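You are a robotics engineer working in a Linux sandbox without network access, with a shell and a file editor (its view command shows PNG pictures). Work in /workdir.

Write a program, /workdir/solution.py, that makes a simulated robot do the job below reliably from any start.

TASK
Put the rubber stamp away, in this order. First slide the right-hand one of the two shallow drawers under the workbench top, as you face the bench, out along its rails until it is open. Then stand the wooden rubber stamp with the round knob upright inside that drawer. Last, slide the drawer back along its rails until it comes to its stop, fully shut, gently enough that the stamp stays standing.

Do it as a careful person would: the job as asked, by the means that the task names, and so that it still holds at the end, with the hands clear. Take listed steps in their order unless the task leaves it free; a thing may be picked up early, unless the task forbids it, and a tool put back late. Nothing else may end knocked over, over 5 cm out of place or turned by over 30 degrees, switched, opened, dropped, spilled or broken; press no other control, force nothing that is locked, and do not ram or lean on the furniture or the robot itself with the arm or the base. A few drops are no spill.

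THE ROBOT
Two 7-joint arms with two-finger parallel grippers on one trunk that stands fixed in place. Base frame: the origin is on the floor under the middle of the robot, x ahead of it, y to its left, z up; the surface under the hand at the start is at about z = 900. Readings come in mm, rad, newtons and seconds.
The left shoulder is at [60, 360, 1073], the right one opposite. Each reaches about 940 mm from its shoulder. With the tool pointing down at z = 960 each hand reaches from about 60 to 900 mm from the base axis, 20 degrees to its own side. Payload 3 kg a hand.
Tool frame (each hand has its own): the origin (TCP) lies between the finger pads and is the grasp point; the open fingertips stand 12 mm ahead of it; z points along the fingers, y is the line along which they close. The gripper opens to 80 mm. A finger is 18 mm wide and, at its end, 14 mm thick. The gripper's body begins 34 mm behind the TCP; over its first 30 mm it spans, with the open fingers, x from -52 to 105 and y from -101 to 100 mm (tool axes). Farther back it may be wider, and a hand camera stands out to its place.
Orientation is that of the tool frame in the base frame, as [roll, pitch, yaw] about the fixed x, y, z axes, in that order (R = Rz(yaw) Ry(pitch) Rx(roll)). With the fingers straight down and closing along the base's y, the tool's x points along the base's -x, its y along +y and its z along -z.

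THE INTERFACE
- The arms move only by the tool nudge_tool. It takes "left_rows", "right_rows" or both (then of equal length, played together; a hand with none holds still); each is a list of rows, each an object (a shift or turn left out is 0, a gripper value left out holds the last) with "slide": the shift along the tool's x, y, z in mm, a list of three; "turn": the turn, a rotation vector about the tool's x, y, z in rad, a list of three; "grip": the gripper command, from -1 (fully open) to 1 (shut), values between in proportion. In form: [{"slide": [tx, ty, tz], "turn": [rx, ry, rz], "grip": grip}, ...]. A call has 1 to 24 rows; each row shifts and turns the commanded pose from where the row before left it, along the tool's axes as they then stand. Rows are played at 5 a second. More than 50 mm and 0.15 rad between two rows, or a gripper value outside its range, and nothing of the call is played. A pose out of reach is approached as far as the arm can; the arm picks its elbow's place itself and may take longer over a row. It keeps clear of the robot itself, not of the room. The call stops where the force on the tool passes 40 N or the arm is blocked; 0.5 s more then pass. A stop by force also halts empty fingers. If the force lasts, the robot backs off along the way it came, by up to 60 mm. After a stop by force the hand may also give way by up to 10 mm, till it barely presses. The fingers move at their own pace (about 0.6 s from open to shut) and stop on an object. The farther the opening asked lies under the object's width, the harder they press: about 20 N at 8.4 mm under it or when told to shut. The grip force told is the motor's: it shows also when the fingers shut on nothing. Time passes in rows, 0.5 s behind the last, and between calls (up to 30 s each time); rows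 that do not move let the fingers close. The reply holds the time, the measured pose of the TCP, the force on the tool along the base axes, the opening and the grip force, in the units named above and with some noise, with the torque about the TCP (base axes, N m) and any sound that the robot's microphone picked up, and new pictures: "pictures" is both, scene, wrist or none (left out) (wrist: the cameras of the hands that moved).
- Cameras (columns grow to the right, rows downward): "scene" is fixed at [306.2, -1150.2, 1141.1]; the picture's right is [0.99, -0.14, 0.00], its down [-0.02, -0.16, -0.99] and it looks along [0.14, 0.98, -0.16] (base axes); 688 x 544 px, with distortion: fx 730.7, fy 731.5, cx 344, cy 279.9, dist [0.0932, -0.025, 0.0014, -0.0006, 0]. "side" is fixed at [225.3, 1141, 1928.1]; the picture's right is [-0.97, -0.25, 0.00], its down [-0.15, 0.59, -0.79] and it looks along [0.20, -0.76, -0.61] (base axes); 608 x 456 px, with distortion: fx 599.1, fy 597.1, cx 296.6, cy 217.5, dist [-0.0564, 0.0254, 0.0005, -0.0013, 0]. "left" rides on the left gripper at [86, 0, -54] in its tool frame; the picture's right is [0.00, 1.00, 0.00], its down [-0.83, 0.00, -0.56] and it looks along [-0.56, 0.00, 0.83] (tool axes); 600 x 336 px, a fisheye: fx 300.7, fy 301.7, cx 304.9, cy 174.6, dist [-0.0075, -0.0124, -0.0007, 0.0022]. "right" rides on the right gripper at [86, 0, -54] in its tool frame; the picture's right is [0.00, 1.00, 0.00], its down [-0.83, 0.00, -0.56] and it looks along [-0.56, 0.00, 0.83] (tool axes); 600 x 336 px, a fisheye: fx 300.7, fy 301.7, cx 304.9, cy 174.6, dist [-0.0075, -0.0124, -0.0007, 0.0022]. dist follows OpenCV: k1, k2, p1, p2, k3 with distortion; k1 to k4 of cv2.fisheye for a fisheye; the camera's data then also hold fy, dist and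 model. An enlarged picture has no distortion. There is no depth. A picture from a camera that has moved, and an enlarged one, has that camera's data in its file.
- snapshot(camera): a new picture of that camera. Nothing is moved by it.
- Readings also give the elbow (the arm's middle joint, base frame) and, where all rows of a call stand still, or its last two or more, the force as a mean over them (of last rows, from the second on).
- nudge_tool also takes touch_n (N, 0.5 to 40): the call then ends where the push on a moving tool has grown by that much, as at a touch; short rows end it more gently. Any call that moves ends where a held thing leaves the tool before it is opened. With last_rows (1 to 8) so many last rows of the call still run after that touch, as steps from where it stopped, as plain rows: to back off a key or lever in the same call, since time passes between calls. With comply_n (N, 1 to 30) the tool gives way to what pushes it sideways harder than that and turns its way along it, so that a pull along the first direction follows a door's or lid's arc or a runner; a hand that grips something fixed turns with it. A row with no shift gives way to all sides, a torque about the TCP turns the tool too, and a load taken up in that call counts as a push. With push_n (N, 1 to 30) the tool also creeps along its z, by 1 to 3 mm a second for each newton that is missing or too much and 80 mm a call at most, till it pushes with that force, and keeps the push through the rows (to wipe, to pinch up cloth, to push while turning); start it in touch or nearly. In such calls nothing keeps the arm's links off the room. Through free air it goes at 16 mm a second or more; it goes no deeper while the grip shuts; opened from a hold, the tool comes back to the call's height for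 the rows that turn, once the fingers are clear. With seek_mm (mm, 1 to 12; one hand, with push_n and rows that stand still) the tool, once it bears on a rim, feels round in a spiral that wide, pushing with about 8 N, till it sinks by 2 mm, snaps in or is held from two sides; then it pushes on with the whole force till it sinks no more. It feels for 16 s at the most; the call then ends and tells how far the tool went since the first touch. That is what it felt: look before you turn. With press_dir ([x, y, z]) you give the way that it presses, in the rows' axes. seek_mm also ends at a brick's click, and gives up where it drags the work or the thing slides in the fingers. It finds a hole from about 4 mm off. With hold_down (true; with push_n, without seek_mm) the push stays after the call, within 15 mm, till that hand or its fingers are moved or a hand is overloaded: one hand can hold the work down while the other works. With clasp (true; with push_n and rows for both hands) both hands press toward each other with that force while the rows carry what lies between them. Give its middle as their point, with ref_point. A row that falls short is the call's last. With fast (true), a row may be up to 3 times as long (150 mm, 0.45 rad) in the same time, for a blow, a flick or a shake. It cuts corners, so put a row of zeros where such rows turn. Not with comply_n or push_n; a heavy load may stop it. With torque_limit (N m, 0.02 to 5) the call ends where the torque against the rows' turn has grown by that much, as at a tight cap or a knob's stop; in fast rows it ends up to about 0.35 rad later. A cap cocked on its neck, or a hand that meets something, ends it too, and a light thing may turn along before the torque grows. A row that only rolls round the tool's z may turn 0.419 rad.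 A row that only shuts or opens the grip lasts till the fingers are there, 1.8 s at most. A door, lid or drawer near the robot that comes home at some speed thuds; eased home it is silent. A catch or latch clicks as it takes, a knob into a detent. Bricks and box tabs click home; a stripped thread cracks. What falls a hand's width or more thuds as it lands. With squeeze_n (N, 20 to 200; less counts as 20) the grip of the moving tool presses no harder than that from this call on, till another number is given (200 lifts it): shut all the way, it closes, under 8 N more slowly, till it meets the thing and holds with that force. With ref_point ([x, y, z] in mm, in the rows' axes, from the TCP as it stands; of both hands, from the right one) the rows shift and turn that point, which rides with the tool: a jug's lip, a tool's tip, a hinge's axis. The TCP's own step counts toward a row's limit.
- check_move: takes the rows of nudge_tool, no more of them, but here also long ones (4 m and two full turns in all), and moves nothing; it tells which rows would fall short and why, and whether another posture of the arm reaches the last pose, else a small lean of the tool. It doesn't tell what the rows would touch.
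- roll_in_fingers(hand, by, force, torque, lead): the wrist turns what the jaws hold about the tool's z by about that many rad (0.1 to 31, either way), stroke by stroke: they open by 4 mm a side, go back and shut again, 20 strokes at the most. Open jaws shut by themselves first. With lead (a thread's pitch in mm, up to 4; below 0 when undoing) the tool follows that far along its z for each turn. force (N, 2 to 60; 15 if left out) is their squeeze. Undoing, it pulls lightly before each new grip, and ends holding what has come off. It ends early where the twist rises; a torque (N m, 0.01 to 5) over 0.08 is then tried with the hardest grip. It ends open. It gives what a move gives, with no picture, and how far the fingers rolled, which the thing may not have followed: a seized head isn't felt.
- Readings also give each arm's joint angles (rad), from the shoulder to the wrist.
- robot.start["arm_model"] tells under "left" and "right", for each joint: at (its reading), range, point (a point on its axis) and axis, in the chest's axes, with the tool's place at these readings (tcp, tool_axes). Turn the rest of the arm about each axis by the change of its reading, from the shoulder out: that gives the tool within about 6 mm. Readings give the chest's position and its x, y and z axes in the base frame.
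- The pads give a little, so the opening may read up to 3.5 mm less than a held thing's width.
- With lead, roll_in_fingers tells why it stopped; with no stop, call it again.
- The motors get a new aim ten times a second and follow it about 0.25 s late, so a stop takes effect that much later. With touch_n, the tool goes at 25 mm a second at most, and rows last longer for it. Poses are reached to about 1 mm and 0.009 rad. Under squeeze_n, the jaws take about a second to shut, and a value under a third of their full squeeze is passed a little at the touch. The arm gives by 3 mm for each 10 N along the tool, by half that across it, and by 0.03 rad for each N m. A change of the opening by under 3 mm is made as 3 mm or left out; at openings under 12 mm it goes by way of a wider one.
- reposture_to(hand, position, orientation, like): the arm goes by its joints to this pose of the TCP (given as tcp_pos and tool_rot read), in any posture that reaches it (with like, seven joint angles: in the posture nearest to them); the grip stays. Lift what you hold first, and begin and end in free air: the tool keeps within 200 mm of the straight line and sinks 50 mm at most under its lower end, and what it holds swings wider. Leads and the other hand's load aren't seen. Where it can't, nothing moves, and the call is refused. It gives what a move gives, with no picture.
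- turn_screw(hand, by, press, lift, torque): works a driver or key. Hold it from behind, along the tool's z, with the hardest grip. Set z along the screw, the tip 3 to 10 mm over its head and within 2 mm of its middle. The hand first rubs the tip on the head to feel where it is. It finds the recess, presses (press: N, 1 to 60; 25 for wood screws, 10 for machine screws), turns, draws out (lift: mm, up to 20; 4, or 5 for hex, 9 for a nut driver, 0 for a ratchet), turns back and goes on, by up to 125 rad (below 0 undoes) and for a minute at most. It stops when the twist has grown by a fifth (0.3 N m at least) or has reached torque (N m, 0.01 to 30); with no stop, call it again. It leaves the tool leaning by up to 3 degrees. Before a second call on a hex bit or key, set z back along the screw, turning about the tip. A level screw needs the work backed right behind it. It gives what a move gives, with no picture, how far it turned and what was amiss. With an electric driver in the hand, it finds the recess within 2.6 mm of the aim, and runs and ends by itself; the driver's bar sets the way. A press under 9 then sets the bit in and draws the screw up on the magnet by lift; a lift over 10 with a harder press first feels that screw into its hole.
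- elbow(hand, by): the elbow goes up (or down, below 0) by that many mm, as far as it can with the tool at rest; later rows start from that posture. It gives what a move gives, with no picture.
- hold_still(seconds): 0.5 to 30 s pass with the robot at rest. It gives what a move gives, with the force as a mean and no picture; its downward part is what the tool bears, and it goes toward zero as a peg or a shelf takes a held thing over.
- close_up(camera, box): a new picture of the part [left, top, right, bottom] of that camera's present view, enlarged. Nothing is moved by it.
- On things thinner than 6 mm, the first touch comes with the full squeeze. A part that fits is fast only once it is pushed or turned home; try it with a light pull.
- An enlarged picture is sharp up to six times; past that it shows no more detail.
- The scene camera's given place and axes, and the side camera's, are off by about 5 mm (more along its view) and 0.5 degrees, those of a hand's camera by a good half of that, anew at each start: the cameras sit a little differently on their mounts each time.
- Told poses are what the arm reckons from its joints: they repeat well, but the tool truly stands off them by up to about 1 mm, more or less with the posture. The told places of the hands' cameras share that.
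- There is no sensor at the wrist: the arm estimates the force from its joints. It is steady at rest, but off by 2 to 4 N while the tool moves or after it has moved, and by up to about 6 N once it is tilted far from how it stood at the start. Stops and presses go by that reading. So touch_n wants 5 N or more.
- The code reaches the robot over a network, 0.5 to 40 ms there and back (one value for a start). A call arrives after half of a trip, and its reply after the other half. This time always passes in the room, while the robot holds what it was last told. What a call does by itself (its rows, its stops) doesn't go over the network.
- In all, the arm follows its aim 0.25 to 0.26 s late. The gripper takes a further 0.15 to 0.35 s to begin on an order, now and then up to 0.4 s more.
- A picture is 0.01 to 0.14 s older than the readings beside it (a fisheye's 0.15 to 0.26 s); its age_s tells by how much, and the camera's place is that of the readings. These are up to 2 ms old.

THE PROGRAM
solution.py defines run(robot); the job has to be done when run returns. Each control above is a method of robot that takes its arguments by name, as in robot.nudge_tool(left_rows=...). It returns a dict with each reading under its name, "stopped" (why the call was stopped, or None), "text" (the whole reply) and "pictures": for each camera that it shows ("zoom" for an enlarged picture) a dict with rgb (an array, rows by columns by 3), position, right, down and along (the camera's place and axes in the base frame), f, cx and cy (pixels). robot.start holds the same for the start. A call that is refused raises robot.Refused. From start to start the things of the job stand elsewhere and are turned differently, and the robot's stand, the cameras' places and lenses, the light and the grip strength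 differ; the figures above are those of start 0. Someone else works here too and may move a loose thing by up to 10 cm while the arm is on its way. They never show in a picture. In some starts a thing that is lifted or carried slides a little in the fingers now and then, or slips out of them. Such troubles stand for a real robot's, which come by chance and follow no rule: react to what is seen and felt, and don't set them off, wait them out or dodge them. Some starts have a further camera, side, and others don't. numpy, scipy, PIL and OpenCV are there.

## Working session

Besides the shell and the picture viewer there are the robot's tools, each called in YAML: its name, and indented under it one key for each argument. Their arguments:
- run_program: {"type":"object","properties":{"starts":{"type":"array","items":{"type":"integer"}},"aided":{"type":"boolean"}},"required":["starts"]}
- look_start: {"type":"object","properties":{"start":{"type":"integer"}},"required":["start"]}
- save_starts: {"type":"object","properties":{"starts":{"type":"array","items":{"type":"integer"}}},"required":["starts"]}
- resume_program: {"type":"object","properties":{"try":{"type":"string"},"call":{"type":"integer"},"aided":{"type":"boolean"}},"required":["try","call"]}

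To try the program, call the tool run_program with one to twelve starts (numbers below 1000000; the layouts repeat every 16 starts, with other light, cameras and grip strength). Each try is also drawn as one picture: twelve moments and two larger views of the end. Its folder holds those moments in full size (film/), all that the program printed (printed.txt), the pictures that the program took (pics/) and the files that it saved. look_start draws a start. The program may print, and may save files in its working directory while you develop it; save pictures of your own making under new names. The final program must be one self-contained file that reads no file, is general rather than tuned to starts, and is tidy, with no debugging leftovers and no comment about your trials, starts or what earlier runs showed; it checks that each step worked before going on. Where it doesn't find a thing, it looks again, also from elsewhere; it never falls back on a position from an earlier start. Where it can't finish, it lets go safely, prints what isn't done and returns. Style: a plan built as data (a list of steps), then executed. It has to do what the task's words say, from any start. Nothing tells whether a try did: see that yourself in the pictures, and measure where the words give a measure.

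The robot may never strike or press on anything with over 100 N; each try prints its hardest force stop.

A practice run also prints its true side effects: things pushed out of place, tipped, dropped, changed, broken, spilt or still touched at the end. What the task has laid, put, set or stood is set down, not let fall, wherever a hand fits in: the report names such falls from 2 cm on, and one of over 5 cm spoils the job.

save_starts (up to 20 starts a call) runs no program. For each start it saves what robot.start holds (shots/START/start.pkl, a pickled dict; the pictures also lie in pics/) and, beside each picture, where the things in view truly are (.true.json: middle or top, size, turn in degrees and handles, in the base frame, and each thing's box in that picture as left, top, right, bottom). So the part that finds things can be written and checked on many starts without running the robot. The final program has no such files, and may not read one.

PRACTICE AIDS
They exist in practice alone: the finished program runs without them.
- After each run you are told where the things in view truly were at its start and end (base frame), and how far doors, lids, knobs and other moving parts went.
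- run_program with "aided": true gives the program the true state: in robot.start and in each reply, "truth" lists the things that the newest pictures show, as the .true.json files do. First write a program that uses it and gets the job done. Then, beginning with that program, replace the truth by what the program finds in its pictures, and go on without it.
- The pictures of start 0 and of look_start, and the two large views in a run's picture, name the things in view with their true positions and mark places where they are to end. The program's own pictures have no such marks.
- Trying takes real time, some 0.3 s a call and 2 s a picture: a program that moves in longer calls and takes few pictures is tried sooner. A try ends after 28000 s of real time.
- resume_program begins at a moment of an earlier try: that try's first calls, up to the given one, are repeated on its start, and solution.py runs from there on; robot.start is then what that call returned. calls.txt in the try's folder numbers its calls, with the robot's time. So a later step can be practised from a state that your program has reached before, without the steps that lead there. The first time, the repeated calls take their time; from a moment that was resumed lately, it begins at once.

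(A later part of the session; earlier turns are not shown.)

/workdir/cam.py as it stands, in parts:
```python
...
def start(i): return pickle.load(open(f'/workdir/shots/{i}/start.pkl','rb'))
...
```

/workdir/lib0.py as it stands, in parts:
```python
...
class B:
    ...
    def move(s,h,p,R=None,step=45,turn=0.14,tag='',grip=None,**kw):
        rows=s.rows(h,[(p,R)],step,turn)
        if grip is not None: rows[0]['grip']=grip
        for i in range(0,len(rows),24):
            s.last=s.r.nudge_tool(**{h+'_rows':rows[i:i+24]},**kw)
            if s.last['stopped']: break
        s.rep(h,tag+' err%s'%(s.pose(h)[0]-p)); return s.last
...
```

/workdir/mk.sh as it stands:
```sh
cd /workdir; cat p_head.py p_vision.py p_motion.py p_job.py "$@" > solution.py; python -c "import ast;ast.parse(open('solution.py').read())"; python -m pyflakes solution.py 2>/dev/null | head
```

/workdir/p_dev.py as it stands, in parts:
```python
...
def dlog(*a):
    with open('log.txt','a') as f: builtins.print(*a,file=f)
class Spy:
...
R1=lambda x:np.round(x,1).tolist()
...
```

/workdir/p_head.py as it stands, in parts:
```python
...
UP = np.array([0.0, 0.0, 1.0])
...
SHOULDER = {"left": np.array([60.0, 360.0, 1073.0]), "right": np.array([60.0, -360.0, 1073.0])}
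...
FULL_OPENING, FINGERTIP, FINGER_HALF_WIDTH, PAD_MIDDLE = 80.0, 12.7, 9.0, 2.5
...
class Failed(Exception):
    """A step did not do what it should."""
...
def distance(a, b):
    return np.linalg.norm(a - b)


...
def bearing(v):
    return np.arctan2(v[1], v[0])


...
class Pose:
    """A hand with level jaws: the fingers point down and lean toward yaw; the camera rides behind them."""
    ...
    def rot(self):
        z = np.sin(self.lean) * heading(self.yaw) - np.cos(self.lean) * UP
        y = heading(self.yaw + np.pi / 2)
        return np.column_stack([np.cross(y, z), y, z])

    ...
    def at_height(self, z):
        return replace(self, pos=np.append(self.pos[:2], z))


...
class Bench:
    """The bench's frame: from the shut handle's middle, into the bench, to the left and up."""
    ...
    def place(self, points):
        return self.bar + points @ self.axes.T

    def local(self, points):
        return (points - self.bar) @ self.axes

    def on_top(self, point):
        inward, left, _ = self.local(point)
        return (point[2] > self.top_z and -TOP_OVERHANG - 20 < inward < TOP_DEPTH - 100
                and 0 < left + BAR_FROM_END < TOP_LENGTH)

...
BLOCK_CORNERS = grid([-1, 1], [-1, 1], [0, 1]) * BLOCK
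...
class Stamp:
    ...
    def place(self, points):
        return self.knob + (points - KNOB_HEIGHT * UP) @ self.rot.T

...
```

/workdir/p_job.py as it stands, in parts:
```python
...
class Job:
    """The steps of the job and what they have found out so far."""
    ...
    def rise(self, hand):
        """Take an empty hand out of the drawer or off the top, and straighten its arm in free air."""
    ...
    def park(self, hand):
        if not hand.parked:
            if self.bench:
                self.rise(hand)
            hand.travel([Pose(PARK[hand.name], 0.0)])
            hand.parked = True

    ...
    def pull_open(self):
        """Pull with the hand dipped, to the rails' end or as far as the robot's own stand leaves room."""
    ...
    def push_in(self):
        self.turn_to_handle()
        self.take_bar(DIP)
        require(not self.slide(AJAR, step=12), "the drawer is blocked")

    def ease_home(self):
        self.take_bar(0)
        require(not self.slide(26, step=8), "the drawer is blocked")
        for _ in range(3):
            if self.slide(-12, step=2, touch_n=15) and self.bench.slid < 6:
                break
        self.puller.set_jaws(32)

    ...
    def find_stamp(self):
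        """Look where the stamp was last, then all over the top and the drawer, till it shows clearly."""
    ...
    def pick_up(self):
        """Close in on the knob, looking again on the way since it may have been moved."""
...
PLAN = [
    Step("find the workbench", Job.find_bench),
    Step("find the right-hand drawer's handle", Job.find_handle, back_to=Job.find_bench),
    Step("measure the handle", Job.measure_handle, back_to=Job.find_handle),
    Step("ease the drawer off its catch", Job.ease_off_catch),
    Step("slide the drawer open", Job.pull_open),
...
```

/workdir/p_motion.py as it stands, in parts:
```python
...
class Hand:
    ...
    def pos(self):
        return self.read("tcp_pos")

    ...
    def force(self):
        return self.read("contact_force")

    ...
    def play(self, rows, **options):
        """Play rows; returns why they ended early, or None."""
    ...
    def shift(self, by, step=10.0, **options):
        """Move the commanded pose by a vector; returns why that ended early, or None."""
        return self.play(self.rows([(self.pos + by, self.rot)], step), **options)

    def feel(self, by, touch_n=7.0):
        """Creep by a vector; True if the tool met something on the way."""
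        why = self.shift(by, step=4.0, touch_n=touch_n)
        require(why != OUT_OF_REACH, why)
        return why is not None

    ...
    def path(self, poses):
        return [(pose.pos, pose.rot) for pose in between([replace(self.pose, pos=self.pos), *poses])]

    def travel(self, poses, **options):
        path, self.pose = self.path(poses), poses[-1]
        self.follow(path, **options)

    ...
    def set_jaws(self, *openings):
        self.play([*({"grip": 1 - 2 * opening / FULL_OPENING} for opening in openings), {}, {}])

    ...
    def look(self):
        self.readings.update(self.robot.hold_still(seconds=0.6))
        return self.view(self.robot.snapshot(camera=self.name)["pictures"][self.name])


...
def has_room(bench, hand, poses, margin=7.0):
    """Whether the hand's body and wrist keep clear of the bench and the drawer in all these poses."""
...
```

View /workdir/runs/012_start38/film.png

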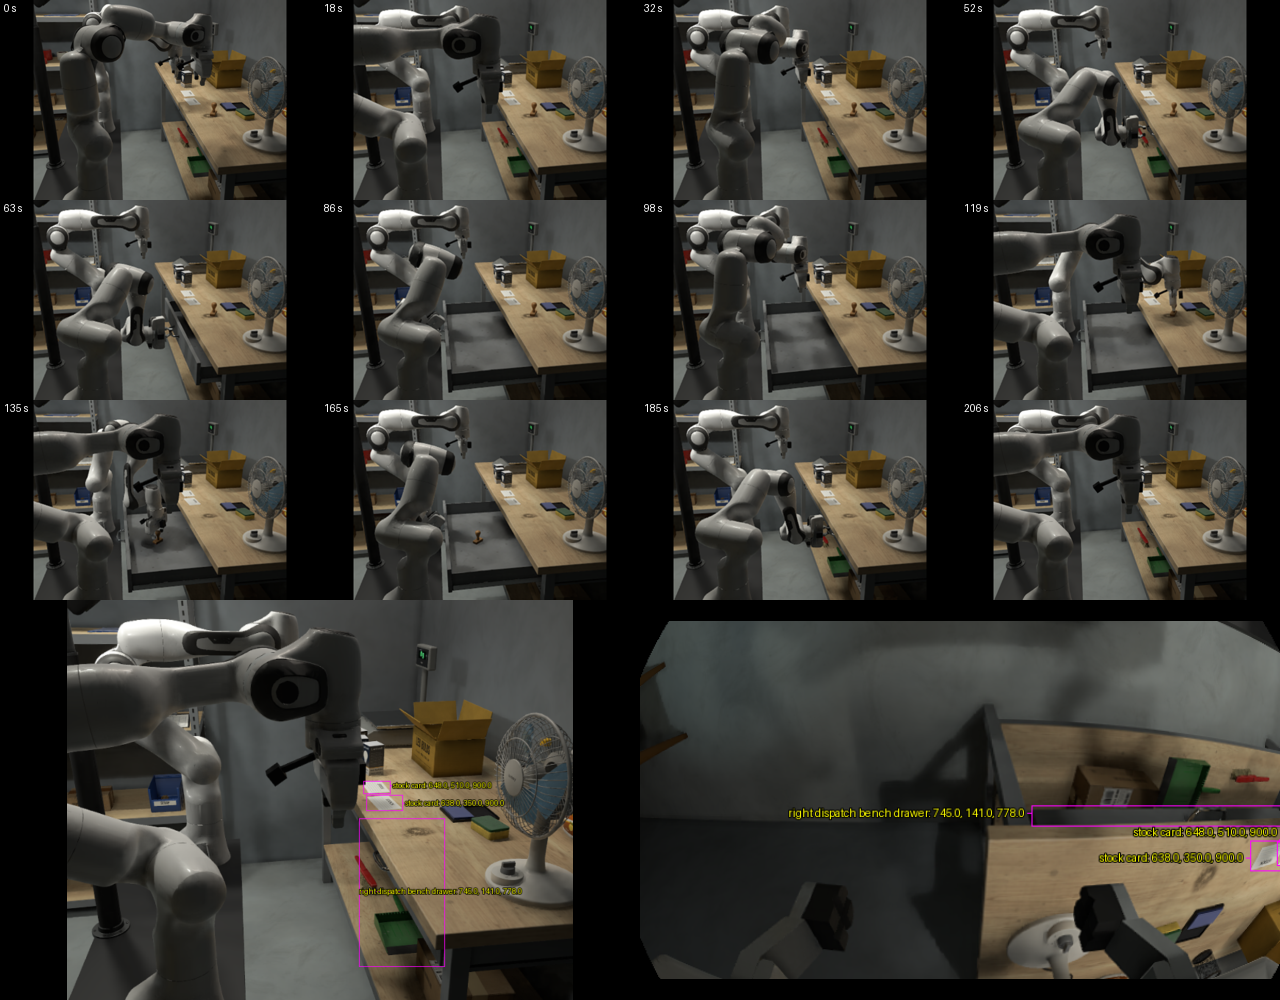

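```bash
cd /workdir && cat > p_drop.py <<'E'


# ---- development only: let the stamp fall once, somewhere on the carry
import os, re
_set_down=Job.set_down
def set_down(job):
    if getattr(job,'dropped',False): return _set_down(job)
    job.dropped=True
    m=re.search(r'start(\d+)',os.getcwd()); seed=int(m.group(1)) if m else int(abs(job.move.stamp.knob[0]*1000+job.hands[0].force[0]*1e4))
    rng=np.random.default_rng(seed)
    hand,(_,lifted,over,place)=job.move.hand,job.move.carry
    hand.travel([lifted],step=12)
    rows=hand.rows(hand.path([over,place.at_height(place.pos[2]+60)]),22)
    k=int(rng.integers(0,len(rows)))
    rows=rows[:k+3]; rows[k]['grip']=-0.3
    rows[k]['turn']=(np.array(rows[k]['turn'])+[0,0,0]).tolist()
    hand.play(rows); hand.pose=replace(over,pos=hand.pos) if distance(hand.pos[:2],over.pos[:2])<5 else Pose(hand.pos,bearing(hand.rot[:,1])-np.pi/2,over.lean)
    hand.set_jaws(0)
    dlog('  DROP seed',seed,'at',R1(job.bench.local(hand.pos)))
    job.last_spot=np.append(hand.pos[:2],job.bench.top_z if job.bench.on_top(hand.pos) else job.bench.floor_z)
    raise Failed('dev drop')
for s_ in PLAN:
    if s_.action is _set_down: s_.action=set_down
E
cat > show.sh <<'E'
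for r in "$@"; do echo "== $r"; awk '/^pull_open/{p=1} p' $r/log.txt | grep -v "^    \. \|check:\|^let_go\|^find_stamp.*ok\|^pick_up.*ok\|^push_in.*ok\|^ease_home.*ok\|^park.*ok\|^pull_open.*ok" | awk '/^  fit/{if(l!="")n++; l=$0; next} {if(l!=""){print l " (+" n+0 ")"; l=""; n=0} print}' | cut -c1-170; done
E
sh mk.sh p_dev.py p_drop.py
```

```text
(no output)
```

run_program:
  starts: [48,49,50,52,54,56,57,59,60,61,62,63]
  aided: true

```text
start 48: the program ran to its end; ended at 222 s after 131 calls; force stops 0; side effects: none; picture: runs/013_start48/film.png
truly, at the start (base frame, mm): right dispatch bench drawer middle [795.0, -9.0, 778.0], slid to 0.0 (shut 0.0, open 415.0); rubber stamp middle [799.0, 105.0, 939.0], turned -138.0 degrees; stock card middle [698.0, 360.0, 900.0], turned -90.0 degrees; stock card middle [688.0, 200.0, 900.0], turned -85.0 degrees; boxed bulb middle [728.0, 520.0, 957.0], turned -77.0 degrees; desk fan vanes middle [851.0, -370.0, 1165.0], turned to 0.0 degrees (shut 0.0, open 180.0); boxed bulb middle [698.0, 630.0, 957.0], turned -90.0 degrees; desk fan speed dial middle [823.0, -370.0, 947.0], turned to 0.0 degrees (shut 0.0, open 120.0); desk fan middle [893.0, -370.0, 1099.0], turned -90.0 degrees; sponge middle [918.0, -80.0, 916.0]; ink pad middle [882.0, 157.0, 907.0], turned -90.0 degrees; front open carton flap middle [903.0, 550.0, 1078.0], turned to 135.0 degrees (shut 0.0, open 150.0)
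truly, at the end (base frame, mm): right dispatch bench drawer middle [795.0, -9.0, 778.0], slid to 0.0 (shut 0.0, open 415.0); rubber stamp middle [843.0, 61.0, 786.0], turned -159.0 degrees
truly, parts that move: right dispatch bench drawer slides from 0 (shut) to 415 (open) mm: 0 at the start, 0 to 415 on the way, 0 at the end; desk fan vanes turns from 0 (shut) to 180 (open) degrees: 0 at the start, 0 to 0 on the way, 0 at the end; desk fan speed dial turns from 0 (shut) to 120 (open) degrees: 0 at the start, 0 to 0 on the way, 0 at the end; front open carton flap turns from 0 (shut) to 150 (open) degrees: 135 at the start, 135 to 135 on the way, 135 at the end; ink pad lid turns from 0 (shut) to 180 (open) degrees: 180 at the start, 180 to 180 on the way, 180 at the end; right open carton flap turns from 0 (shut) to 150 (open) degrees: 118 at the start, 118 to 118 on the way, 118 at the end; spray bottle trigger turns from 0 (shut) to 20 (open) degrees: -0 at the start, -0 to -0 on the way, -0 at the end
Could not set the stamp down: dev drop.
The stamp stands in the drawer and the drawer is shut.

start 49: the program ran to its end; ended at 275 s after 210 calls; force stops 0; side effects: stamp tipped; picture: runs/013_start49/film.png
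truly, at the start (base frame, mm): right dispatch bench drawer middle [795.0, 91.0, 778.0], slid to 0.0 (shut 0.0, open 415.0); rubber stamp middle [703.0, 91.0, 939.0], turned -91.0 degrees; stock card middle [688.0, 300.0, 900.0], turned -85.0 degrees; stock card middle [698.0, 460.0, 900.0], turned -90.0 degrees; desk fan vanes middle [851.0, -270.0, 1165.0], turned to 0.0 degrees (shut 0.0, open 180.0); desk fan speed dial middle [823.0, -270.0, 947.0], turned to 0.0 degrees (shut 0.0, open 120.0); boxed bulb middle [728.0, 620.0, 957.0], turned -77.0 degrees; ink pad middle [790.0, 210.0, 907.0], turned -90.0 degrees; desk fan middle [893.0, -270.0, 1099.0], turned -90.0 degrees; ink pad lid middle [862.0, 210.0, 902.0], turned to 180.0 degrees (shut 0.0, open 180.0); boxed bulb middle [698.0, 730.0, 957.0], turned -90.0 degrees; sponge middle [918.0, 20.0, 916.0]; front open carton flap middle [903.0, 650.0, 1078.0], turned to 135.0 degrees (shut 0.0, open 150.0)
truly, at the end (base frame, mm): right dispatch bench drawer middle [380.0, 91.0, 778.0], slid to 414.9 (shut 0.0, open 415.0); rubber stamp middle [538.0, 340.0, 769.0], turned 12.0 degrees; right dispatch bench drawer inside top [482.0, 91.0, 747.0], turned -90.0 degrees
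truly, parts that move: right dispatch bench drawer slides from 0 (shut) to 415 (open) mm: 0 at the start, 0 to 415 on the way, 414.9 at the end; desk fan vanes turns from 0 (shut) to 180 (open) degrees: 0 at the start, 0 to 0 on the way, 0 at the end; desk fan speed dial turns from 0 (shut) to 120 (open) degrees: 0 at the start, 0 to 0 on the way, 0 at the end; ink pad lid turns from 0 (shut) to 180 (open) degrees: 180 at the start, 180 to 180 on the way, 180 at the end; front open carton flap turns from 0 (shut) to 150 (open) degrees: 135 at the start, 135 to 135 on the way, 135 at the end
Could not set the stamp down: dev drop.
Could not set the stamp down: the held thing left the tool.
Could not pick the stamp up by its knob: something is in the way of the hand.
Could not pick the stamp up by its knob: something is in the way of the hand.
Could not pick the stamp up by its knob: something is in the way of the hand.
Could not pick the stamp up by its knob: something is in the way of the hand.
Could not pick the stamp up by its knob: something is in the way of the hand.
Could not pick the stamp up by its knob: something is in the way of the hand.
Not done: pick the stamp up by its knob; set the stamp down; see that the stamp stands in the drawer; slide the drawer in; ease the drawer home; feel that the drawer is shut; take the hands clear.

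start 50: the program ran to its end; ended at 220 s after 131 calls; force stops 0; side effects: none; picture: runs/013_start50/film.png
truly, at the start (base frame, mm): right dispatch bench drawer middle [795.0, 41.0, 778.0], slid to 0.0 (shut 0.0, open 415.0); rubber stamp middle [660.0, 70.0, 939.0], turned 54.0 degrees; stock card middle [688.0, 250.0, 900.0], turned -85.0 degrees; stock card middle [698.0, 410.0, 900.0], turned -90.0 degrees; desk fan vanes middle [851.0, -320.0, 1165.0], turned to 0.0 degrees (shut 0.0, open 180.0); desk fan speed dial middle [823.0, -320.0, 947.0], turned to 0.0 degrees (shut 0.0, open 120.0); boxed bulb middle [728.0, 570.0, 957.0], turned -77.0 degrees; desk fan middle [893.0, -320.0, 1099.0], turned -90.0 degrees
truly, at the end (base frame, mm): right dispatch bench drawer middle [795.0, 41.0, 778.0], slid to 0.0 (shut 0.0, open 415.0); rubber stamp middle [845.0, 96.0, 786.0], turned 42.0 degrees
truly, parts that move: right dispatch bench drawer slides from 0 (shut) to 415 (open) mm: 0 at the start, 0 to 415 on the way, 0 at the end; desk fan vanes turns from 0 (shut) to 180 (open) degrees: 0 at the start, 0 to 0 on the way, 0 at the end; desk fan speed dial turns from 0 (shut) to 120 (open) degrees: 0 at the start, 0 to 0 on the way, 0 at the end; ink pad lid turns from 0 (shut) to 180 (open) degrees: 180 at the start, 180 to 180 on the way, 180 at the end
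Could not set the stamp down: dev drop.
The stamp stands in the drawer and the drawer is shut.

start 52: the program ran to its end; ended at 179 s after 129 calls; force stops 0; side effects: stamp tipped; picture: runs/013_start52/film.png
truly, at the start (base frame, mm): right dispatch bench drawer middle [845.0, 91.0, 778.0], slid to 0.0 (shut 0.0, open 415.0); rubber stamp middle [846.0, 276.0, 939.0], turned -33.0 degrees; stock card middle [738.0, 300.0, 900.0], turned -85.0 degrees; stock card middle [748.0, 460.0, 900.0], turned -90.0 degrees; desk fan vanes middle [901.0, -270.0, 1165.0], turned to 0.0 degrees (shut 0.0, open 180.0); boxed bulb middle [778.0, 620.0, 957.0], turned -77.0 degrees
truly, at the end (base frame, mm): right dispatch bench drawer middle [430.0, 91.0, 778.0], slid to 415.0 (shut 0.0, open 415.0); rubber stamp middle [362.0, 227.0, 763.0], turned -152.0 degrees; right dispatch bench drawer inside top [532.0, 91.0, 747.0], turned -90.0 degrees
truly, parts that move: right dispatch bench drawer slides from 0 (shut) to 415 (open) mm: 0 at the start, 0 to 415 on the way, 415 at the end; desk fan vanes turns from 0 (shut) to 180 (open) degrees: 0 at the start, 0 to 0 on the way, 0 at the end; ink pad lid turns from 0 (shut) to 180 (open) degrees: 180 at the start, 180 to 180 on the way, 180 at the end; desk fan speed dial turns from 0 (shut) to 120 (open) degrees: 0 at the start, 0 to 0 on the way, 0 at the end; right open carton flap turns from 0 (shut) to 150 (open) degrees: 118 at the start, 118 to 118 on the way, 118 at the end; front open carton flap turns from 0 (shut) to 150 (open) degrees: 135 at the start, 135 to 135 on the way, 135 at the end
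Could not set the stamp down: dev drop.
Could not pick the stamp up by its knob: the stamp is where no hand can take it.
Could not pick the stamp up by its knob: the stamp is where no hand can take it.
Could not pick the stamp up by its knob: the stamp is where no hand can take it.
Could not pick the stamp up by its knob: the stamp is where no hand can take it.
Could not pick the stamp up by its knob: the stamp is where no hand can take it.
Could not pick the stamp up by its knob: the stamp is where no hand can take it.
Not done: pick the stamp up by its knob; set the stamp down; see that the stamp stands in the drawer; slide the drawer in; ease the drawer home; feel that the drawer is shut; take the hands clear.

start 54: the program ran to its end; ended at 234 s after 140 calls; force stops 0; side effects: none; picture: runs/013_start54/film.png
truly, at the start (base frame, mm): right dispatch bench drawer middle [745.0, 141.0, 778.0], slid to 0.0 (shut 0.0, open 415.0); rubber stamp middle [704.0, 122.0, 939.0], turned -122.0 degrees; stock card middle [638.0, 350.0, 900.0], turned -85.0 degrees; stock card middle [648.0, 510.0, 900.0], turned -90.0 degrees; boxed bulb middle [678.0, 670.0, 957.0], turned -77.0 degrees; desk fan speed dial middle [773.0, -220.0, 947.0], turned to 0.0 degrees (shut 0.0, open 120.0); desk fan vanes middle [801.0, -220.0, 1165.0], turned to 0.0 degrees (shut 0.0, open 180.0); boxed bulb middle [648.0, 780.0, 957.0], turned -90.0 degrees
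truly, at the end (base frame, mm): right dispatch bench drawer middle [745.0, 141.0, 778.0], slid to 0.0 (shut 0.0, open 415.0); rubber stamp middle [793.0, 92.0, 786.0], turned 0.0 degrees; stock card middle [638.0, 350.0, 900.0], turned -85.0 degrees; stock card middle [648.0, 510.0, 900.0], turned -90.0 degrees
truly, parts that move: right dispatch bench drawer slides from 0 (shut) to 415 (open) mm: 0 at the start, 0 to 415 on the way, 0 at the end; desk fan speed dial turns from 0 (shut) to 120 (open) degrees: 0 at the start, 0 to 0 on the way, 0 at the end; desk fan vanes turns from 0 (shut) to 180 (open) degrees: 0 at the start, 0 to 0 on the way, 0 at the end; ink pad lid turns from 0 (shut) to 180 (open) degrees: 180 at the start, 180 to 180 on the way, 180 at the end; spray bottle trigger turns from 0 (shut) to 20 (open) degrees: -0 at the start, -0 to -0 on the way, -0 at the end
Could not set the stamp down: dev drop.
The stamp stands in the drawer and the drawer is shut.

start 56: the program ran to its end; ended at 234 s after 138 calls; force stops 0; side effects: none; picture: runs/013_start56/film.png
truly, at the start (base frame, mm): right dispatch bench drawer middle [745.0, 141.0, 778.0], slid to 0.0 (shut 0.0, open 415.0); rubber stamp middle [867.0, 366.0, 939.0], turned -29.0 degrees; stock card middle [648.0, 510.0, 900.0], turned -90.0 degrees; boxed bulb middle [678.0, 670.0, 957.0], turned -77.0 degrees; stock card middle [638.0, 350.0, 900.0], turned -85.0 degrees; boxed bulb middle [648.0, 780.0, 957.0], turned -90.0 degrees; front open carton flap middle [853.0, 700.0, 1078.0], turned to 135.0 degrees (shut 0.0, open 150.0); desk fan vanes middle [801.0, -220.0, 1165.0], turned to 0.0 degrees (shut 0.0, open 180.0); sponge middle [868.0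, 70.0, 916.0]; desk fan speed dial middle [773.0, -220.0, 947.0], turned to 0.0 degrees (shut 0.0, open 120.0)
truly, at the end (base frame, mm): right dispatch bench drawer middle [745.0, 141.0, 778.0], slid to 0.0 (shut 0.0, open 415.0); rubber stamp middle [795.0, 288.0, 786.0], turned -14.0 degrees; stock card middle [638.0, 350.0, 900.0], turned -85.0 degrees; stock card middle [648.0, 510.0, 900.0], turned -90.0 degrees
truly, parts that move: right dispatch bench drawer slides from 0 (shut) to 415 (open) mm: 0 at the start, 0 to 415 on the way, 0 at the end; front open carton flap turns from 0 (shut) to 150 (open) degrees: 135 at the start, 135 to 135 on the way, 135 at the end; desk fan vanes turns from 0 (shut) to 180 (open) degrees: 0 at the start, 0 to 0 on the way, 0 at the end; desk fan speed dial turns from 0 (shut) to 120 (open) degrees: 0 at the start, 0 to 0 on the way, 0 at the end; right open carton flap turns from 0 (shut) to 150 (open) degrees: 118 at the start, 118 to 118 on the way, 118 at the end; ink pad lid turns from 0 (shut) to 180 (open) degrees: 180 at the start, 180 to 180 on the way, 180 at the end
Could not set the stamp down: dev drop.
The stamp stands in the drawer and the drawer is shut.

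start 57: the program ran to its end; ended at 245 s after 139 calls; force stops 0; side effects: none; picture: runs/013_start57/film.png
truly, at the start (base frame, mm): right dispatch bench drawer middle [795.0, 91.0, 778.0], slid to 0.0 (shut 0.0, open 415.0); rubber stamp middle [809.0, 33.0, 939.0], turned -177.0 degrees; desk fan vanes middle [851.0, -270.0, 1165.0], turned to 0.0 degrees (shut 0.0, open 180.0); stock card middle [688.0, 300.0, 900.0], turned -85.0 degrees; desk fan speed dial middle [823.0, -270.0, 947.0], turned to 0.0 degrees (shut 0.0, open 120.0); ink pad middle [798.0, 210.0, 907.0], turned -90.0 degrees; stock card middle [698.0, 460.0, 900.0], turned -90.0 degrees; desk fan middle [893.0, -270.0, 1099.0], turned -90.0 degrees; ink pad lid middle [870.0, 210.0, 902.0], turned to 180.0 degrees (shut 0.0, open 180.0)
truly, at the end (base frame, mm): right dispatch bench drawer middle [795.0, 91.0, 778.0], slid to 0.0 (shut 0.0, open 415.0); rubber stamp middle [842.0, -34.0, 786.0], turned 178.0 degrees
truly, parts that move: right dispatch bench drawer slides from 0 (shut) to 415 (open) mm: 0 at the start, 0 to 415 on the way, 0 at the end; desk fan vanes turns from 0 (shut) to 180 (open) degrees: 0 at the start, 0 to 0 on the way, 0 at the end; desk fan speed dial turns from 0 (shut) to 120 (open) degrees: 0 at the start, 0 to 0 on the way, 0 at the end; ink pad lid turns from 0 (shut) to 180 (open) degrees: 180 at the start, 180 to 180 on the way, 180 at the end; spray bottle trigger turns from 0 (shut) to 20 (open) degrees: -0 at the start, -0 to -0 on the way, -0 at the end
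Could not set the stamp down: dev drop.
The stamp stands in the drawer and the drawer is shut.

start 59: the program ran to its end; ended at 189 s after 145 calls; force stops 0; side effects: stamp tipped; picture: runs/013_start59/film.png
truly, at the start (base frame, mm): right dispatch bench drawer middle [845.0, 41.0, 778.0], slid to 0.0 (shut 0.0, open 415.0); rubber stamp middle [795.0, -70.0, 939.0], turned -35.0 degrees; stock card middle [738.0, 250.0, 900.0], turned -85.0 degrees; desk fan vanes middle [901.0, -320.0, 1165.0], turned to 0.0 degrees (shut 0.0, open 180.0); stock card middle [748.0, 410.0, 900.0], turned -90.0 degrees; ink pad middle [841.0, 160.0, 907.0], turned -90.0 degrees; desk fan speed dial middle [873.0, -320.0, 947.0], turned to 0.0 degrees (shut 0.0, open 120.0); desk fan middle [943.0, -320.0, 1099.0], turned -90.0 degrees; ink pad lid middle [913.0, 160.0, 902.0], turned to 180.0 degrees (shut 0.0, open 180.0)
truly, at the end (base frame, mm): right dispatch bench drawer middle [430.0, 41.0, 778.0], slid to 415.0 (shut 0.0, open 415.0); rubber stamp middle [616.0, -296.0, 763.0], turned -169.0 degrees; right dispatch bench drawer inside top [532.0, 41.0, 747.0], turned -90.0 degrees
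truly, parts that move: right dispatch bench drawer slides from 0 (shut) to 415 (open) mm: 0 at the start, 0 to 415 on the way, 415 at the end; desk fan vanes turns from 0 (shut) to 180 (open) degrees: 0 at the start, 0 to 0 on the way, 0 at the end; desk fan speed dial turns from 0 (shut) to 120 (open) degrees: 0 at the start, 0 to 0 on the way, 0 at the end; ink pad lid turns from 0 (shut) to 180 (open) degrees: 180 at the start, 180 to 180 on the way, 180 at the end; spray bottle trigger turns from 0 (shut) to 20 (open) degrees: -0 at the start, -0 to -0 on the way, -0 at the end
Could not set the stamp down: dev drop.
Could not pick the stamp up by its knob: the stamp is where no hand can take it.
Could not pick the stamp up by its knob: the stamp is where no hand can take it.
Could not pick the stamp up by its knob: the stamp is where no hand can take it.
Could not pick the stamp up by its knob: the stamp is where no hand can take it.
Could not pick the stamp up by its knob: the stamp is where no hand can take it.
Could not pick the stamp up by its knob: the stamp is where no hand can take it.
Not done: pick the stamp up by its knob; set the stamp down; see that the stamp stands in the drawer; slide the drawer in; ease the drawer home; feel that the drawer is shut; take the hands clear.

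start 60: the program ran to its end; ended at 243 s after 165 calls; force stops 0; side effects: none; picture: runs/013_start60/film.png
truly, at the start (base frame, mm): right dispatch bench drawer middle [895.0, -9.0, 778.0], slid to 0.0 (shut 0.0, open 415.0); rubber stamp middle [757.0, -24.0, 939.0], turned -129.0 degrees; desk fan vanes middle [951.0, -370.0, 1165.0], turned to 0.0 degrees (shut 0.0, open 180.0); stock card middle [788.0, 200.0, 900.0], turned -85.0 degrees; stock card middle [798.0, 360.0, 900.0], turned -90.0 degrees; desk fan speed dial middle [923.0, -370.0, 947.0], turned to 0.0 degrees (shut 0.0, open 120.0); desk fan middle [993.0, -370.0, 1099.0], turned -90.0 degrees; boxed bulb middle [828.0, 520.0, 957.0], turned -77.0 degrees
truly, at the end (base frame, mm): right dispatch bench drawer middle [895.0, -9.0, 778.0], slid to 0.0 (shut 0.0, open 415.0); rubber stamp middle [946.0, -12.0, 786.0], turned -1.0 degrees
truly, parts that move: right dispatch bench drawer slides from 0 (shut) to 415 (open) mm: 0 at the start, 0 to 415 on the way, 0 at the end; desk fan vanes turns from 0 (shut) to 180 (open) degrees: 0 at the start, 0 to 0 on the way, 0 at the end; desk fan speed dial turns from 0 (shut) to 120 (open) degrees: 0 at the start, 0 to 0 on the way, 0 at the end; ink pad lid turns from 0 (shut) to 180 (open) degrees: 180 at the start, 180 to 180 on the way, 180 at the end
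Could not set the stamp down: dev drop.
The stamp stands in the drawer and the drawer is shut.

start 61: the program ran to its end; ended at 251 s after 153 calls; force stops 0; side effects: none; picture: runs/013_start61/film.png
truly, at the start (base frame, mm): right dispatch bench drawer middle [845.0, 41.0, 778.0], slid to 0.0 (shut 0.0, open 415.0); rubber stamp middle [917.0, 277.0, 939.0], turned -76.0 degrees; stock card middle [738.0, 250.0, 900.0], turned -85.0 degrees; stock card middle [748.0, 410.0, 900.0], turned -90.0 degrees; boxed bulb middle [778.0, 570.0, 957.0], turned -77.0 degrees
truly, at the end (base frame, mm): right dispatch bench drawer middle [845.0, 41.0, 778.0], slid to -0.0 (shut 0.0, open 415.0); rubber stamp middle [891.0, 42.0, 786.0], turned 0.0 degrees
truly, parts that move: right dispatch bench drawer slides from 0 (shut) to 415 (open) mm: 0 at the start, 0 to 415 on the way, -0 at the end; ink pad lid turns from 0 (shut) to 180 (open) degrees: 180 at the start, 180 to 180 on the way, 180 at the end; desk fan speed dial turns from 0 (shut) to 120 (open) degrees: 0 at the start, 0 to 0 on the way, 0 at the end; right open carton flap turns from 0 (shut) to 150 (open) degrees: 118 at the start, 118 to 118 on the way, 118 at the end; front open carton flap turns from 0 (shut) to 150 (open) degrees: 135 at the start, 135 to 135 on the way, 135 at the end
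Could not set the stamp down: dev drop.
The stamp stands in the drawer and the drawer is shut.

start 62: the program ran to its end; ended at 238 s after 137 calls; force stops 0; side effects: none; picture: runs/013_start62/film.png
truly, at the start (base frame, mm): right dispatch bench drawer middle [845.0, 91.0, 778.0], slid to 0.0 (shut 0.0, open 415.0); rubber stamp middle [864.0, 83.0, 939.0], turned 128.0 degrees; stock card middle [738.0, 300.0, 900.0], turned -85.0 degrees; stock card middle [748.0, 460.0, 900.0], turned -90.0 degrees; desk fan vanes middle [901.0, -270.0, 1165.0], turned to 0.0 degrees (shut 0.0, open 180.0); desk fan speed dial middle [873.0, -270.0, 947.0], turned to 0.0 degrees (shut 0.0, open 120.0); boxed bulb middle [778.0, 620.0, 957.0], turned -77.0 degrees; desk fan middle [943.0, -270.0, 1099.0], turned -90.0 degrees
truly, at the end (base frame, mm): right dispatch bench drawer middle [845.0, 91.0, 778.0], slid to 0.0 (shut 0.0, open 415.0); rubber stamp middle [893.0, 78.0, 786.0], turned 36.0 degrees
truly, parts that move: right dispatch bench drawer slides from 0 (shut) to 415 (open) mm: 0 at the start, 0 to 415 on the way, 0 at the end; desk fan vanes turns from 0 (shut) to 180 (open) degrees: 0 at the start, 0 to 0 on the way, 0 at the end; desk fan speed dial turns from 0 (shut) to 120 (open) degrees: 0 at the start, 0 to 0 on the way, 0 at the end; ink pad lid turns from 0 (shut) to 180 (open) degrees: 180 at the start, 180 to 180 on the way, 180 at the end; spray bottle trigger turns from 0 (shut) to 20 (open) degrees: -0 at the start, -0 to -0 on the way, -0 at the end
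Could not set the stamp down: dev drop.
The stamp stands in the drawer and the drawer is shut.

start 63: the program ran to its end; ended at 139 s after 110 calls; force stops 0; side effects: stamp was dropped, not set down; rubber stamp was let fall 20 cm into its place; picture: runs/013_start63/film.png
truly, at the start (base frame, mm): right dispatch bench drawer middle [662.0, -533.0, 778.0], slid to 0.0 (shut 0.0, open 415.0); rubber stamp middle [486.0, -561.0, 939.0], turned 123.0 degrees; sponge middle [699.0, -670.0, 916.0]; ink pad middle [769.0, -472.0, 907.0], turned -135.0 degrees; desk fan vanes middle [446.0, -828.0, 1165.0], turned to 0.0 degrees (shut 0.0, open 180.0); desk fan speed dial middle [426.0, -808.0, 947.0], turned to 0.0 degrees (shut 0.0, open 120.0); stock card middle [734.0, -310.0, 900.0], turned -130.0 degrees; desk fan middle [476.0, -858.0, 1099.0], turned -135.0 degrees; ink pad lid middle [821.0, -524.0, 902.0], turned to 180.0 degrees (shut 0.0, open 180.0)
truly, at the end (base frame, mm): right dispatch bench drawer middle [494.0, -366.0, 778.0], slid to 236.5 (shut 0.0, open 415.0); rubber stamp middle [372.0, -443.0, 786.0], turned 104.0 degrees; right dispatch bench drawer inside top [567.0, -438.0, 747.0], turned -135.0 degrees; desk fan vanes middle [446.0, -828.0, 1165.0], turned to 0.0 degrees (shut 0.0, open 180.0)
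truly, parts that move: right dispatch bench drawer slides from 0 (shut) to 415 (open) mm: 0 at the start, 0 to 236.5 on the way, 236.5 at the end; desk fan vanes turns from 0 (shut) to 180 (open) degrees: 0 at the start, 0 to 0 on the way, 0 at the end; desk fan speed dial turns from 0 (shut) to 120 (open) degrees: 0 at the start, 0 to 0 on the way, 0 at the end; ink pad lid turns from 0 (shut) to 180 (open) degrees: 180 at the start, 180 to 180 on the way, 180 at the end
Could not set the stamp down: dev drop.
Could not pick the stamp up by its knob: the stamp is where no hand can take it.
Could not pick the stamp up by its knob: the stamp is where no hand can take it.
Could not pick the stamp up by its knob: the stamp is where no hand can take it.
Could not pick the stamp up by its knob: the stamp is where no hand can take it.
Could not pick the stamp up by its knob: the stamp is where no hand can take it.
Could not pick the stamp up by its knob: the stamp is where no hand can take it.
Not done: pick the stamp up by its knob; set the stamp down; see that the stamp stands in the drawer; slide the drawer in; ease the drawer home; feel that the drawer is shut; take the hands clear.
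```

```bash
cd /workdir && grep -h DROP runs/013_*/log.txt | tr '\n' ';'; echo; for s in 49 52 59 63; do sh show.sh runs/013_start$s | head -14; done; for s in 48 50 54 56 57 60 61 62; do echo "-- $s"; grep -A30 DROP runs/013_start$s/log.txt | grep -m2 "  fit\|  plan" | cut -c1-150; done
```

```text
  DROP seed 48 at [53.7, 113.5, 208.5];  DROP seed 49 at [23.4, -0.2, 208.4];  DROP seed 50 at [-25.9, 29.9, 209.4];  DROP seed 52 at [-184.9, 148.8, 89.4];  DROP seed 54 at [-56.1, -17.9, 208.0];  DROP seed 56 at [15.7, 182.2, 209.9];  DROP seed 57 at [110.2, -55.7, 208.7];  DROP seed 59 at [-114.0, -110.6, 208.1];  DROP seed 60 at [-81.9, -13.0, 207.9];  DROP seed 61 at [-36.8, 177.9, 208.9];  DROP seed 62 at [-100.2, -7.6, 208.1];  DROP seed 63 at [-100.1, -143.5, 188.6];
== runs/013_start49
  fit 58 mid=[697.5, 89.6, 939.0] tilt=0 q=0.85 | true ([703.0, 91.0, 939.0], 0) err=[5.2, -1.4, -1.9] (+0)
  plan left grasp yaw=-0.40 lean=0.15 -> [-186.3, -1.1, 7.0] yaw=-0.64 lean=0.15 height=1007 upright=True checks=2
  fit 66 mid=[699.8, 91.3, 939.0] tilt=0 q=0.93 | true ([703.0, 91.0, 939.0], 0) err=[3.0, -0.9, -0.5] (+1)
  DROP seed 49 at [23.4, -0.2, 208.4]
set_down [71-74] FAILED dev drop 
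  fit 79 mid=[705.8, 94.1, 939.0] tilt=0 q=0.82 | true ([712.0, 95.0, 939.0], 0) err=[5.9, -0.9, -2.1] (+0)
  plan left grasp yaw=-0.39 lean=0.17 -> [-186.3, 3.3, 7.1] yaw=-0.63 lean=0.17 height=1007 upright=True checks=2
  fit 87 mid=[708.9, 95.6, 939.0] tilt=0 q=0.92 | true ([712.0, 95.0, 939.0], 0) err=[3.0, -0.7, -0.5] (+1)
set_down [92-94] FAILED the held thing left the tool 
  fit 99 mid=[530.4, 333.0, 769.9] tilt=110 q=0.78 | true ([536.0, 334.0, 769.0], 108) err=[5.7, -0.9, -0.3] (+0)
  plan left grasp yaw=0.30 lean=0.40 -> [-186.3, 150.0, -33.8] yaw=-0.32 lean=0.40 height=854 upright=False checks=3
  fit 108 mid=[532.8, 333.9, 769.9] tilt=110 q=0.93 | true ([536.0, 334.0, 769.0], 108) err=[2.5, 0.9, -2.0] (+1)
pick_up [99-110] FAILED something is in the way of the hand 
== runs/013_start52
  fit 58 mid=[841.4, 274.4, 939.0] tilt=0 q=0.76 | true ([846.0, 276.0, 939.0], 0) err=[4.3, -1.5, -1.6] (+0)
  plan left grasp yaw=-0.11 lean=0.44 -> [-186.0, 150.0, 7.4] yaw=0.79 lean=0.44 height=1007 upright=True checks=2
  fit 66 mid=[842.7, 276.2, 939.0] tilt=0 q=0.92 | true ([846.0, 276.0, 939.0], 0) err=[3.0, -0.2, -1.4] (+1)
  DROP seed 52 at [-184.9, 148.8, 89.4]
set_down [71-74] FAILED dev drop 
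  fit 82 mid=[359.3, 228.7, 762.6] tilt=91 q=0.76 | true ([362.0, 227.0, 763.0], 89) err=[2.6, 1.7, 0.7] (+0)
pick_up [82-82] FAILED the stamp is where no hand can take it 
  fit 91 mid=[360.1, 226.8, 762.6] tilt=91 q=0.66 | true ([362.0, 227.0, 763.0], 89) err=[1.8, -0.2, 0.6] (+1)
pick_up [91-91] FAILED the stamp is where no hand can take it 
  fit 100 mid=[360.0, 226.8, 762.6] tilt=91 q=0.67 | true ([362.0, 227.0, 763.0], 89) err=[2.0, -0.2, 0.6] (+1)
pick_up [100-100] FAILED the stamp is where no hand can take it 
  fit 109 mid=[359.9, 226.7, 762.6] tilt=91 q=0.69 | true ([362.0, 227.0, 763.0], 89) err=[2.0, -0.3, 0.6] (+1)
pick_up [109-109] FAILED the stamp is where no hand can take it 
== runs/013_start59
  fit 59 mid=[790.0, -70.8, 939.0] tilt=0 q=0.88 | true ([795.0, -70.0, 939.0], 0) err=[4.7, -0.9, -1.7] (+0)
  plan right grasp yaw=0.38 lean=0.44 -> [-186.6, -109.1, 7.4] yaw=1.56 lean=0.44 height=1007 upright=True checks=2
  fit 69 mid=[791.0, -71.9, 939.0] tilt=0 q=0.90 | true ([795.0, -70.0, 939.0], 0) err=[4.0, -0.3, -1.9] (+1)
  DROP seed 59 at [-114.0, -110.6, 208.1]
set_down [74-77] FAILED dev drop 
  fit 82 mid=[614.1, -296.1, 762.6] tilt=91 q=0.72 | true ([616.0, -296.0, 763.0], 89) err=[1.9, -0.2, 0.6] (+0)
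pick_up [82-82] FAILED the stamp is where no hand can take it 
  fit 91 mid=[585.0, -309.0, 762.6] tilt=91 q=0.83 | true ([616.0, -296.0, 763.0], 89) err=[29.0, -13.5, -10.1] (+1)
pick_up [91-91] FAILED the stamp is where no hand can take it 
  fit 104 mid=[584.8, -307.8, 762.6] tilt=91 q=0.84 | true ([616.0, -296.0, 763.0], 89) err=[29.3, -12.3, -10.3] (+2)
pick_up [104-104] FAILED the stamp is where no hand can take it 
  fit 117 mid=[584.6, -306.9, 762.6] tilt=91 q=0.83 | true ([616.0, -296.0, 763.0], 89) err=[29.5, -11.3, -10.3] (+2)
pick_up [117-117] FAILED the stamp is where no hand can take it 
== runs/013_start63
  fit 51 mid=[483.9, -556.8, 939.0] tilt=0 q=0.86 | true ([486.0, -561.0, 939.0], 0) err=[4.2, 1.5, -1.5] (+0)
  plan right grasp yaw=-0.43 lean=-0.25 -> [-100.0, -144.0, 7.1] yaw=-0.79 lean=-0.25 height=1007 upright=True checks=10
  fit 67 mid=[485.2, -560.8, 939.0] tilt=0 q=0.92 | true ([486.0, -561.0, 939.0], 0) err=[0.8, -0.1, 0.2] (+1)
  DROP seed 63 at [-100.1, -143.5, 188.6]
set_down [72-75] FAILED dev drop 
  fit 83 mid=[369.5, -441.3, 786.0] tilt=0 q=0.80 | true ([372.0, -443.0, 786.0], 0) err=[3.0, -0.6, 0.3] (+0)
pick_up [83-83] FAILED the stamp is where no hand can take it 
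  fit 88 mid=[369.7, -441.6, 786.0] tilt=0 q=0.83 | true ([372.0, -443.0, 786.0], 0) err=[2.6, -0.7, 0.3] (+0)
pick_up [88-88] FAILED the stamp is where no hand can take it 
  fit 93 mid=[369.5, -441.4, 786.0] tilt=0 q=0.83 | true ([372.0, -443.0, 786.0], 0) err=[2.9, -0.6, 0.3] (+0)
pick_up [93-93] FAILED the stamp is where no hand can take it 
  fit 98 mid=[369.4, -441.3, 786.0] tilt=0 q=0.81 | true ([372.0, -443.0, 786.0], 0) err=[3.0, -0.7, 0.3] (+0)
pick_up [98-98] FAILED the stamp is where no hand can take it 
-- 48
  fit 81 mid=[687.4, 63.8, 939.0] tilt=0 q=0.86 | true ([691.0, 62.0, 939.0], 0) err=[3.4, 1.8, -1.2]
  plan left grasp yaw=-0.44 lean=0.16 -> [-186.1, 73.4, 7.0] yaw=-0.68 lean=0.16 height=1007 upright=True checks=2
-- 50
  fit 80 mid=[658.2, 98.7, 939.0] tilt=0 q=0.88 | true ([664.0, 99.0, 939.0], 0) err=[5.5, -0.3, -2.0]
  plan left grasp yaw=-0.41 lean=0.04 -> [-186.6, 58.6, 7.0] yaw=-0.62 lean=0.04 height=1007 upright=True checks=2
-- 54
  fit 78 mid=[613.1, 108.3, 915.6] tilt=91 q=0.92 | true ([614.0, 108.0, 916.0], 89) err=[0.8, 0.3, 0.5]
  plan left grasp yaw=-3.50 lean=0.00 -> [-186.6, -39.8, 12.6] yaw=-1.57 lean=-1.44 height=1007 upright=True checks=10
-- 56
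  fit 85 mid=[606.8, 325.1, 939.0] tilt=0 q=0.81 | true ([609.0, 327.0, 939.0], 0) err=[2.1, -1.9, -0.7]
  plan left grasp yaw=-0.06 lean=0.00 -> [-186.1, 150.0, 7.0] yaw=-0.21 lean=0.00 height=1007 upright=True checks=2
-- 57
  fit 88 mid=[756.6, -19.6, 915.6] tilt=91 q=0.85 | true ([758.0, -22.0, 916.0], 89) err=[1.5, 2.4, -0.1]
  plan right grasp yaw=1.25 lean=0.20 -> [-186.3, -130.5, 13.0] yaw=1.56 lean=-1.24 height=1007 upright=True checks=2
-- 60
  fit 76 mid=[492.6, -10.9, 769.9] tilt=110 q=0.82 | true ([496.0, -10.0, 763.0], 89) err=[4.1, -0.8, -6.5]
  plan right grasp yaw=3.65 lean=0.20 -> [-186.3, 13.1, 14.9] yaw=1.58 lean=-1.57 height=854 upright=True checks=21
-- 61
  fit 87 mid=[493.3, 128.8, 769.9] tilt=110 q=0.65 | true ([495.0, 129.0, 763.0], 89) err=[2.4, -0.2, -6.7]
  fit 91 mid=[492.8, 128.2, 762.6] tilt=91 q=0.75 | true ([495.0, 129.0, 763.0], 89) err=[2.2, -0.7, 0.6]
-- 62
  fit 84 mid=[590.8, 78.2, 786.0] tilt=0 q=0.87 | true ([593.0, 79.0, 786.0], 0) err=[2.2, -0.8, 0.2]
  plan left grasp yaw=-0.00 lean=0.11 -> [-186.2, -12.1, 7.0] yaw=-0.59 lean=0.11 height=854 upright=True checks=2
```

```bash
cd /workdir && grep -B5 -m2 "in the way" runs/013_start49/log.txt | cut -c1-250; grep -B4 -A1 "left the tool" runs/013_start49/log.txt | head -5| cut -c1-200; ls runs/013_start49/pics | sed -n 8,16p; grep "check:" runs/013_start63/log.txt | sort | uniq -c | sort -rn | head -5 | cut -c1-200
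```

```text
  fit 105 mid=[532.4, 333.5, 769.9] tilt=110 q=0.86 | true ([536.0, 334.0, 769.0], 108) err=[3.0, 0.5, -2.2]
    . 106 nudge l t=156.5 p=[530.0, 331.0, 819.1] F=[-1.0, -0.4, -1.1] w=80.0 g=0.0 q=[-0.1, 0.3, 0.0, 2.4, -1.7, 0.1, 1.9] 
  fit 108 mid=[532.8, 333.9, 769.9] tilt=110 q=0.93 | true ([536.0, 334.0, 769.0], 108) err=[2.5, 0.9, -2.0]
    . 109 nudge l t=159.8 p=[538.8, 333.1, 801.3] F=[-1.0, -1.7, -1.8] w=80.0 g=0.1 q=[-0.1, 0.4, 0.1, 2.4, -1.8, 0.1, 2.0] 
    . 110 nudge l t=161.9 p=[546.1, 337.0, 782.3] F=[-2.3, -1.0, 2.3] w=80.0 g=0.2 q=[-0.3, 0.5, 0.2, 2.3, -1.9, 0.2, 2.0] ['stopped in row 8 (left hand): the force on the tool changed by as much as was asked; the commanded pose now lies on the ']
pick_up [99-110] FAILED something is in the way of the hand 
--
  fit 124 mid=[532.7, 334.2, 769.9] tilt=110 q=0.89 | true ([536.0, 334.0, 769.0], 108) err=[2.7, 0.7, -2.1]
    . 125 nudge l t=177.6 p=[529.8, 334.9, 820.1] F=[-1.0, -1.0, -1.2] w=80.0 g=0.0 q=[-0.2, 0.3, 0.1, 2.4, -1.8, 0.0, 1.9] 
  fit 127 mid=[533.2, 334.0, 769.9] tilt=110 q=0.94 | true ([536.0, 334.0, 769.0], 108) err=[2.2, 0.5, -1.9]
    . 128 nudge l t=180.6 p=[537.8, 335.4, 801.3] F=[-2.3, -0.3, -1.1] w=80.0 g=0.1 q=[-0.3, 0.4, 0.2, 2.4, -1.9, 0.1, 1.9] 
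    . 129 nudge l t=182.8 p=[547.1, 336.3, 781.8] F=[-0.3, -1.0, 2.0] w=80.0 g=0.0 q=[-0.4, 0.5, 0.3, 2.3, -2.0, 0.2, 1.9] ['stopped in row 8 (left hand): the force on the tool changed by as much as was asked; the commanded pose now lies on the ']
pick_up [118-129] FAILED something is in the way of the hand 
    . 89 nudge l t=137.8 p=[710.4, 95.2, 957.1] F=[0.0, -1.1, 0.2] w=79.8 g=0.1 q=[0.5, 0.5, -0.1, 1.7, 0.1, 0.8, -0.0] 
    . 92 nudge l t=140.7 p=[710.4, 95.3, 957.4] F=[0.0, -1.0, 0.2] w=29.7 g=38.0 q=[0.5, 0.5, -0.1, 1.7, 0.1, 0.8, -0.0] 
pick_up [79-92] ok 
    . 93 nudge l t=142.2 p=[709.7, 95.5, 1006.3] F=[-0.9, -1.2, -2.0] w=29.7 g=38.0 q=[0.5, 0.4, -0.1, 1.7, 0.0, 0.9, -0.0] 
    . 94 nudge l t=145.3 p=[427.1, 92.3, 1007.3] F=[-1.2, -0.2, -1.3] w=0.0 g=29.3 q=[0.6, -0.3, 0.1, 2.6, 0.0, 0.6, -0.0] ['heard: thud', 'stopped in row 12 (left hand): the held thing left the tool;
000_side.png
006_left.json
006_left.png
009_right.json
009_right.png
015_right.json
015_right.png
021_left.json
021_left.png
```

```bash
cd /workdir && grep -h "^pull_open" runs/013_start{49,52,59,63}/log.txt; grep -h "^find_stamp" runs/013_start52/log.txt | head -3; sed -n 76,86p runs/013_start52/calls.txt | cut -c1-120; cat > p_test.py <<'E'


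def run(robot):
    global SPY
    robot=SPY=Spy(robot)
    st=dict(robot.hold_still(seconds=0.5)); st['pictures']={n:robot.snapshot(camera=n)['pictures'][n] for n in SHOULDER}
    robot.start=st
    job=Job(robot); job.bench=bench=Bench(np.array([663.9,96.,798.]),0.,414.)
    job.hands[1].parked=True
    job.last_spot=np.array([360,228,747.])
    job.top_view=True
    job.find_stamp()
    hand=job.hands[0]
    for lean,n in ((0.35,8),(0.0,8),(0.35,5)):
        stamp=job.find.stamp
        block=stamp.place(np.array([0,0,10.])); top=np.append(block[:2],stamp.place(BLOCK_CORNERS)[:,2].max())
        dlog('block',R1(bench.local(top)),'knob',R1(bench.local(stamp.knob)))
        pose=Pose(top+UP*(FINGERTIP*np.cos(lean)+9*np.sin(lean)),0.,-lean)
        pose=replace(pose,pos=pose.pos+bench.inward*(FINGERTIP*np.sin(lean)-9*np.cos(lean))*(-1 if lean else 0)*-1)
        dlog('room',has_room(bench,hand,[pose]),has_room(bench,hand,[replace(pose,yaw=-np.pi,lean=lean)]))
        if not has_room(bench,hand,[pose]):
            pose=replace(pose,yaw=-np.pi,lean=lean)
        job.rise(hand); hand.set_jaws(0)
        hand.travel([pose.at_height(1080),pose.at_height(pose.pos[2]+20)])
        dlog('touch',hand.feel(-UP*30,touch_n=6))
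        hand.shift(-UP*n*0.3,step=2)
        robot.hold_still(seconds=0.6)
        hand.shift(bench.inward*50,step=6)
        hand.shift(UP*30); hand.set_jaws(80)
        job.find_stamp()
E
sh mk.sh p_dev.py p_test.py
```

```text
pull_open [39-53] ok bar=[613.6, 90.0, 798.0] yaw=0.46 slid=414.5
pull_open [39-53] ok bar=[662.8, 88.0, 798.0] yaw=0.19 slid=413.9
pull_open [40-54] ok bar=[663.9, 40.0, 798.0] yaw=-0.79 slid=415.1
pull_open [37-47] ok bar=[535.1, -404.0, 798.0] yaw=-45.14 slid=236.2
find_stamp [53-58] ok 
find_stamp [75-82] ok 
find_stamp [83-91] ok 
76 131.7 s nudge_tool
77 134.3 s reposture_to
78 135.4 s nudge_tool
79 135.4 s check_move
80 136.7 s nudge_tool
81 137.8 s hold_still
82 137.9 s snapshot
83 139.2 s nudge_tool
84 139.2 s check_move
85 141.1 s nudge_tool
86 142.3 s hold_still
```

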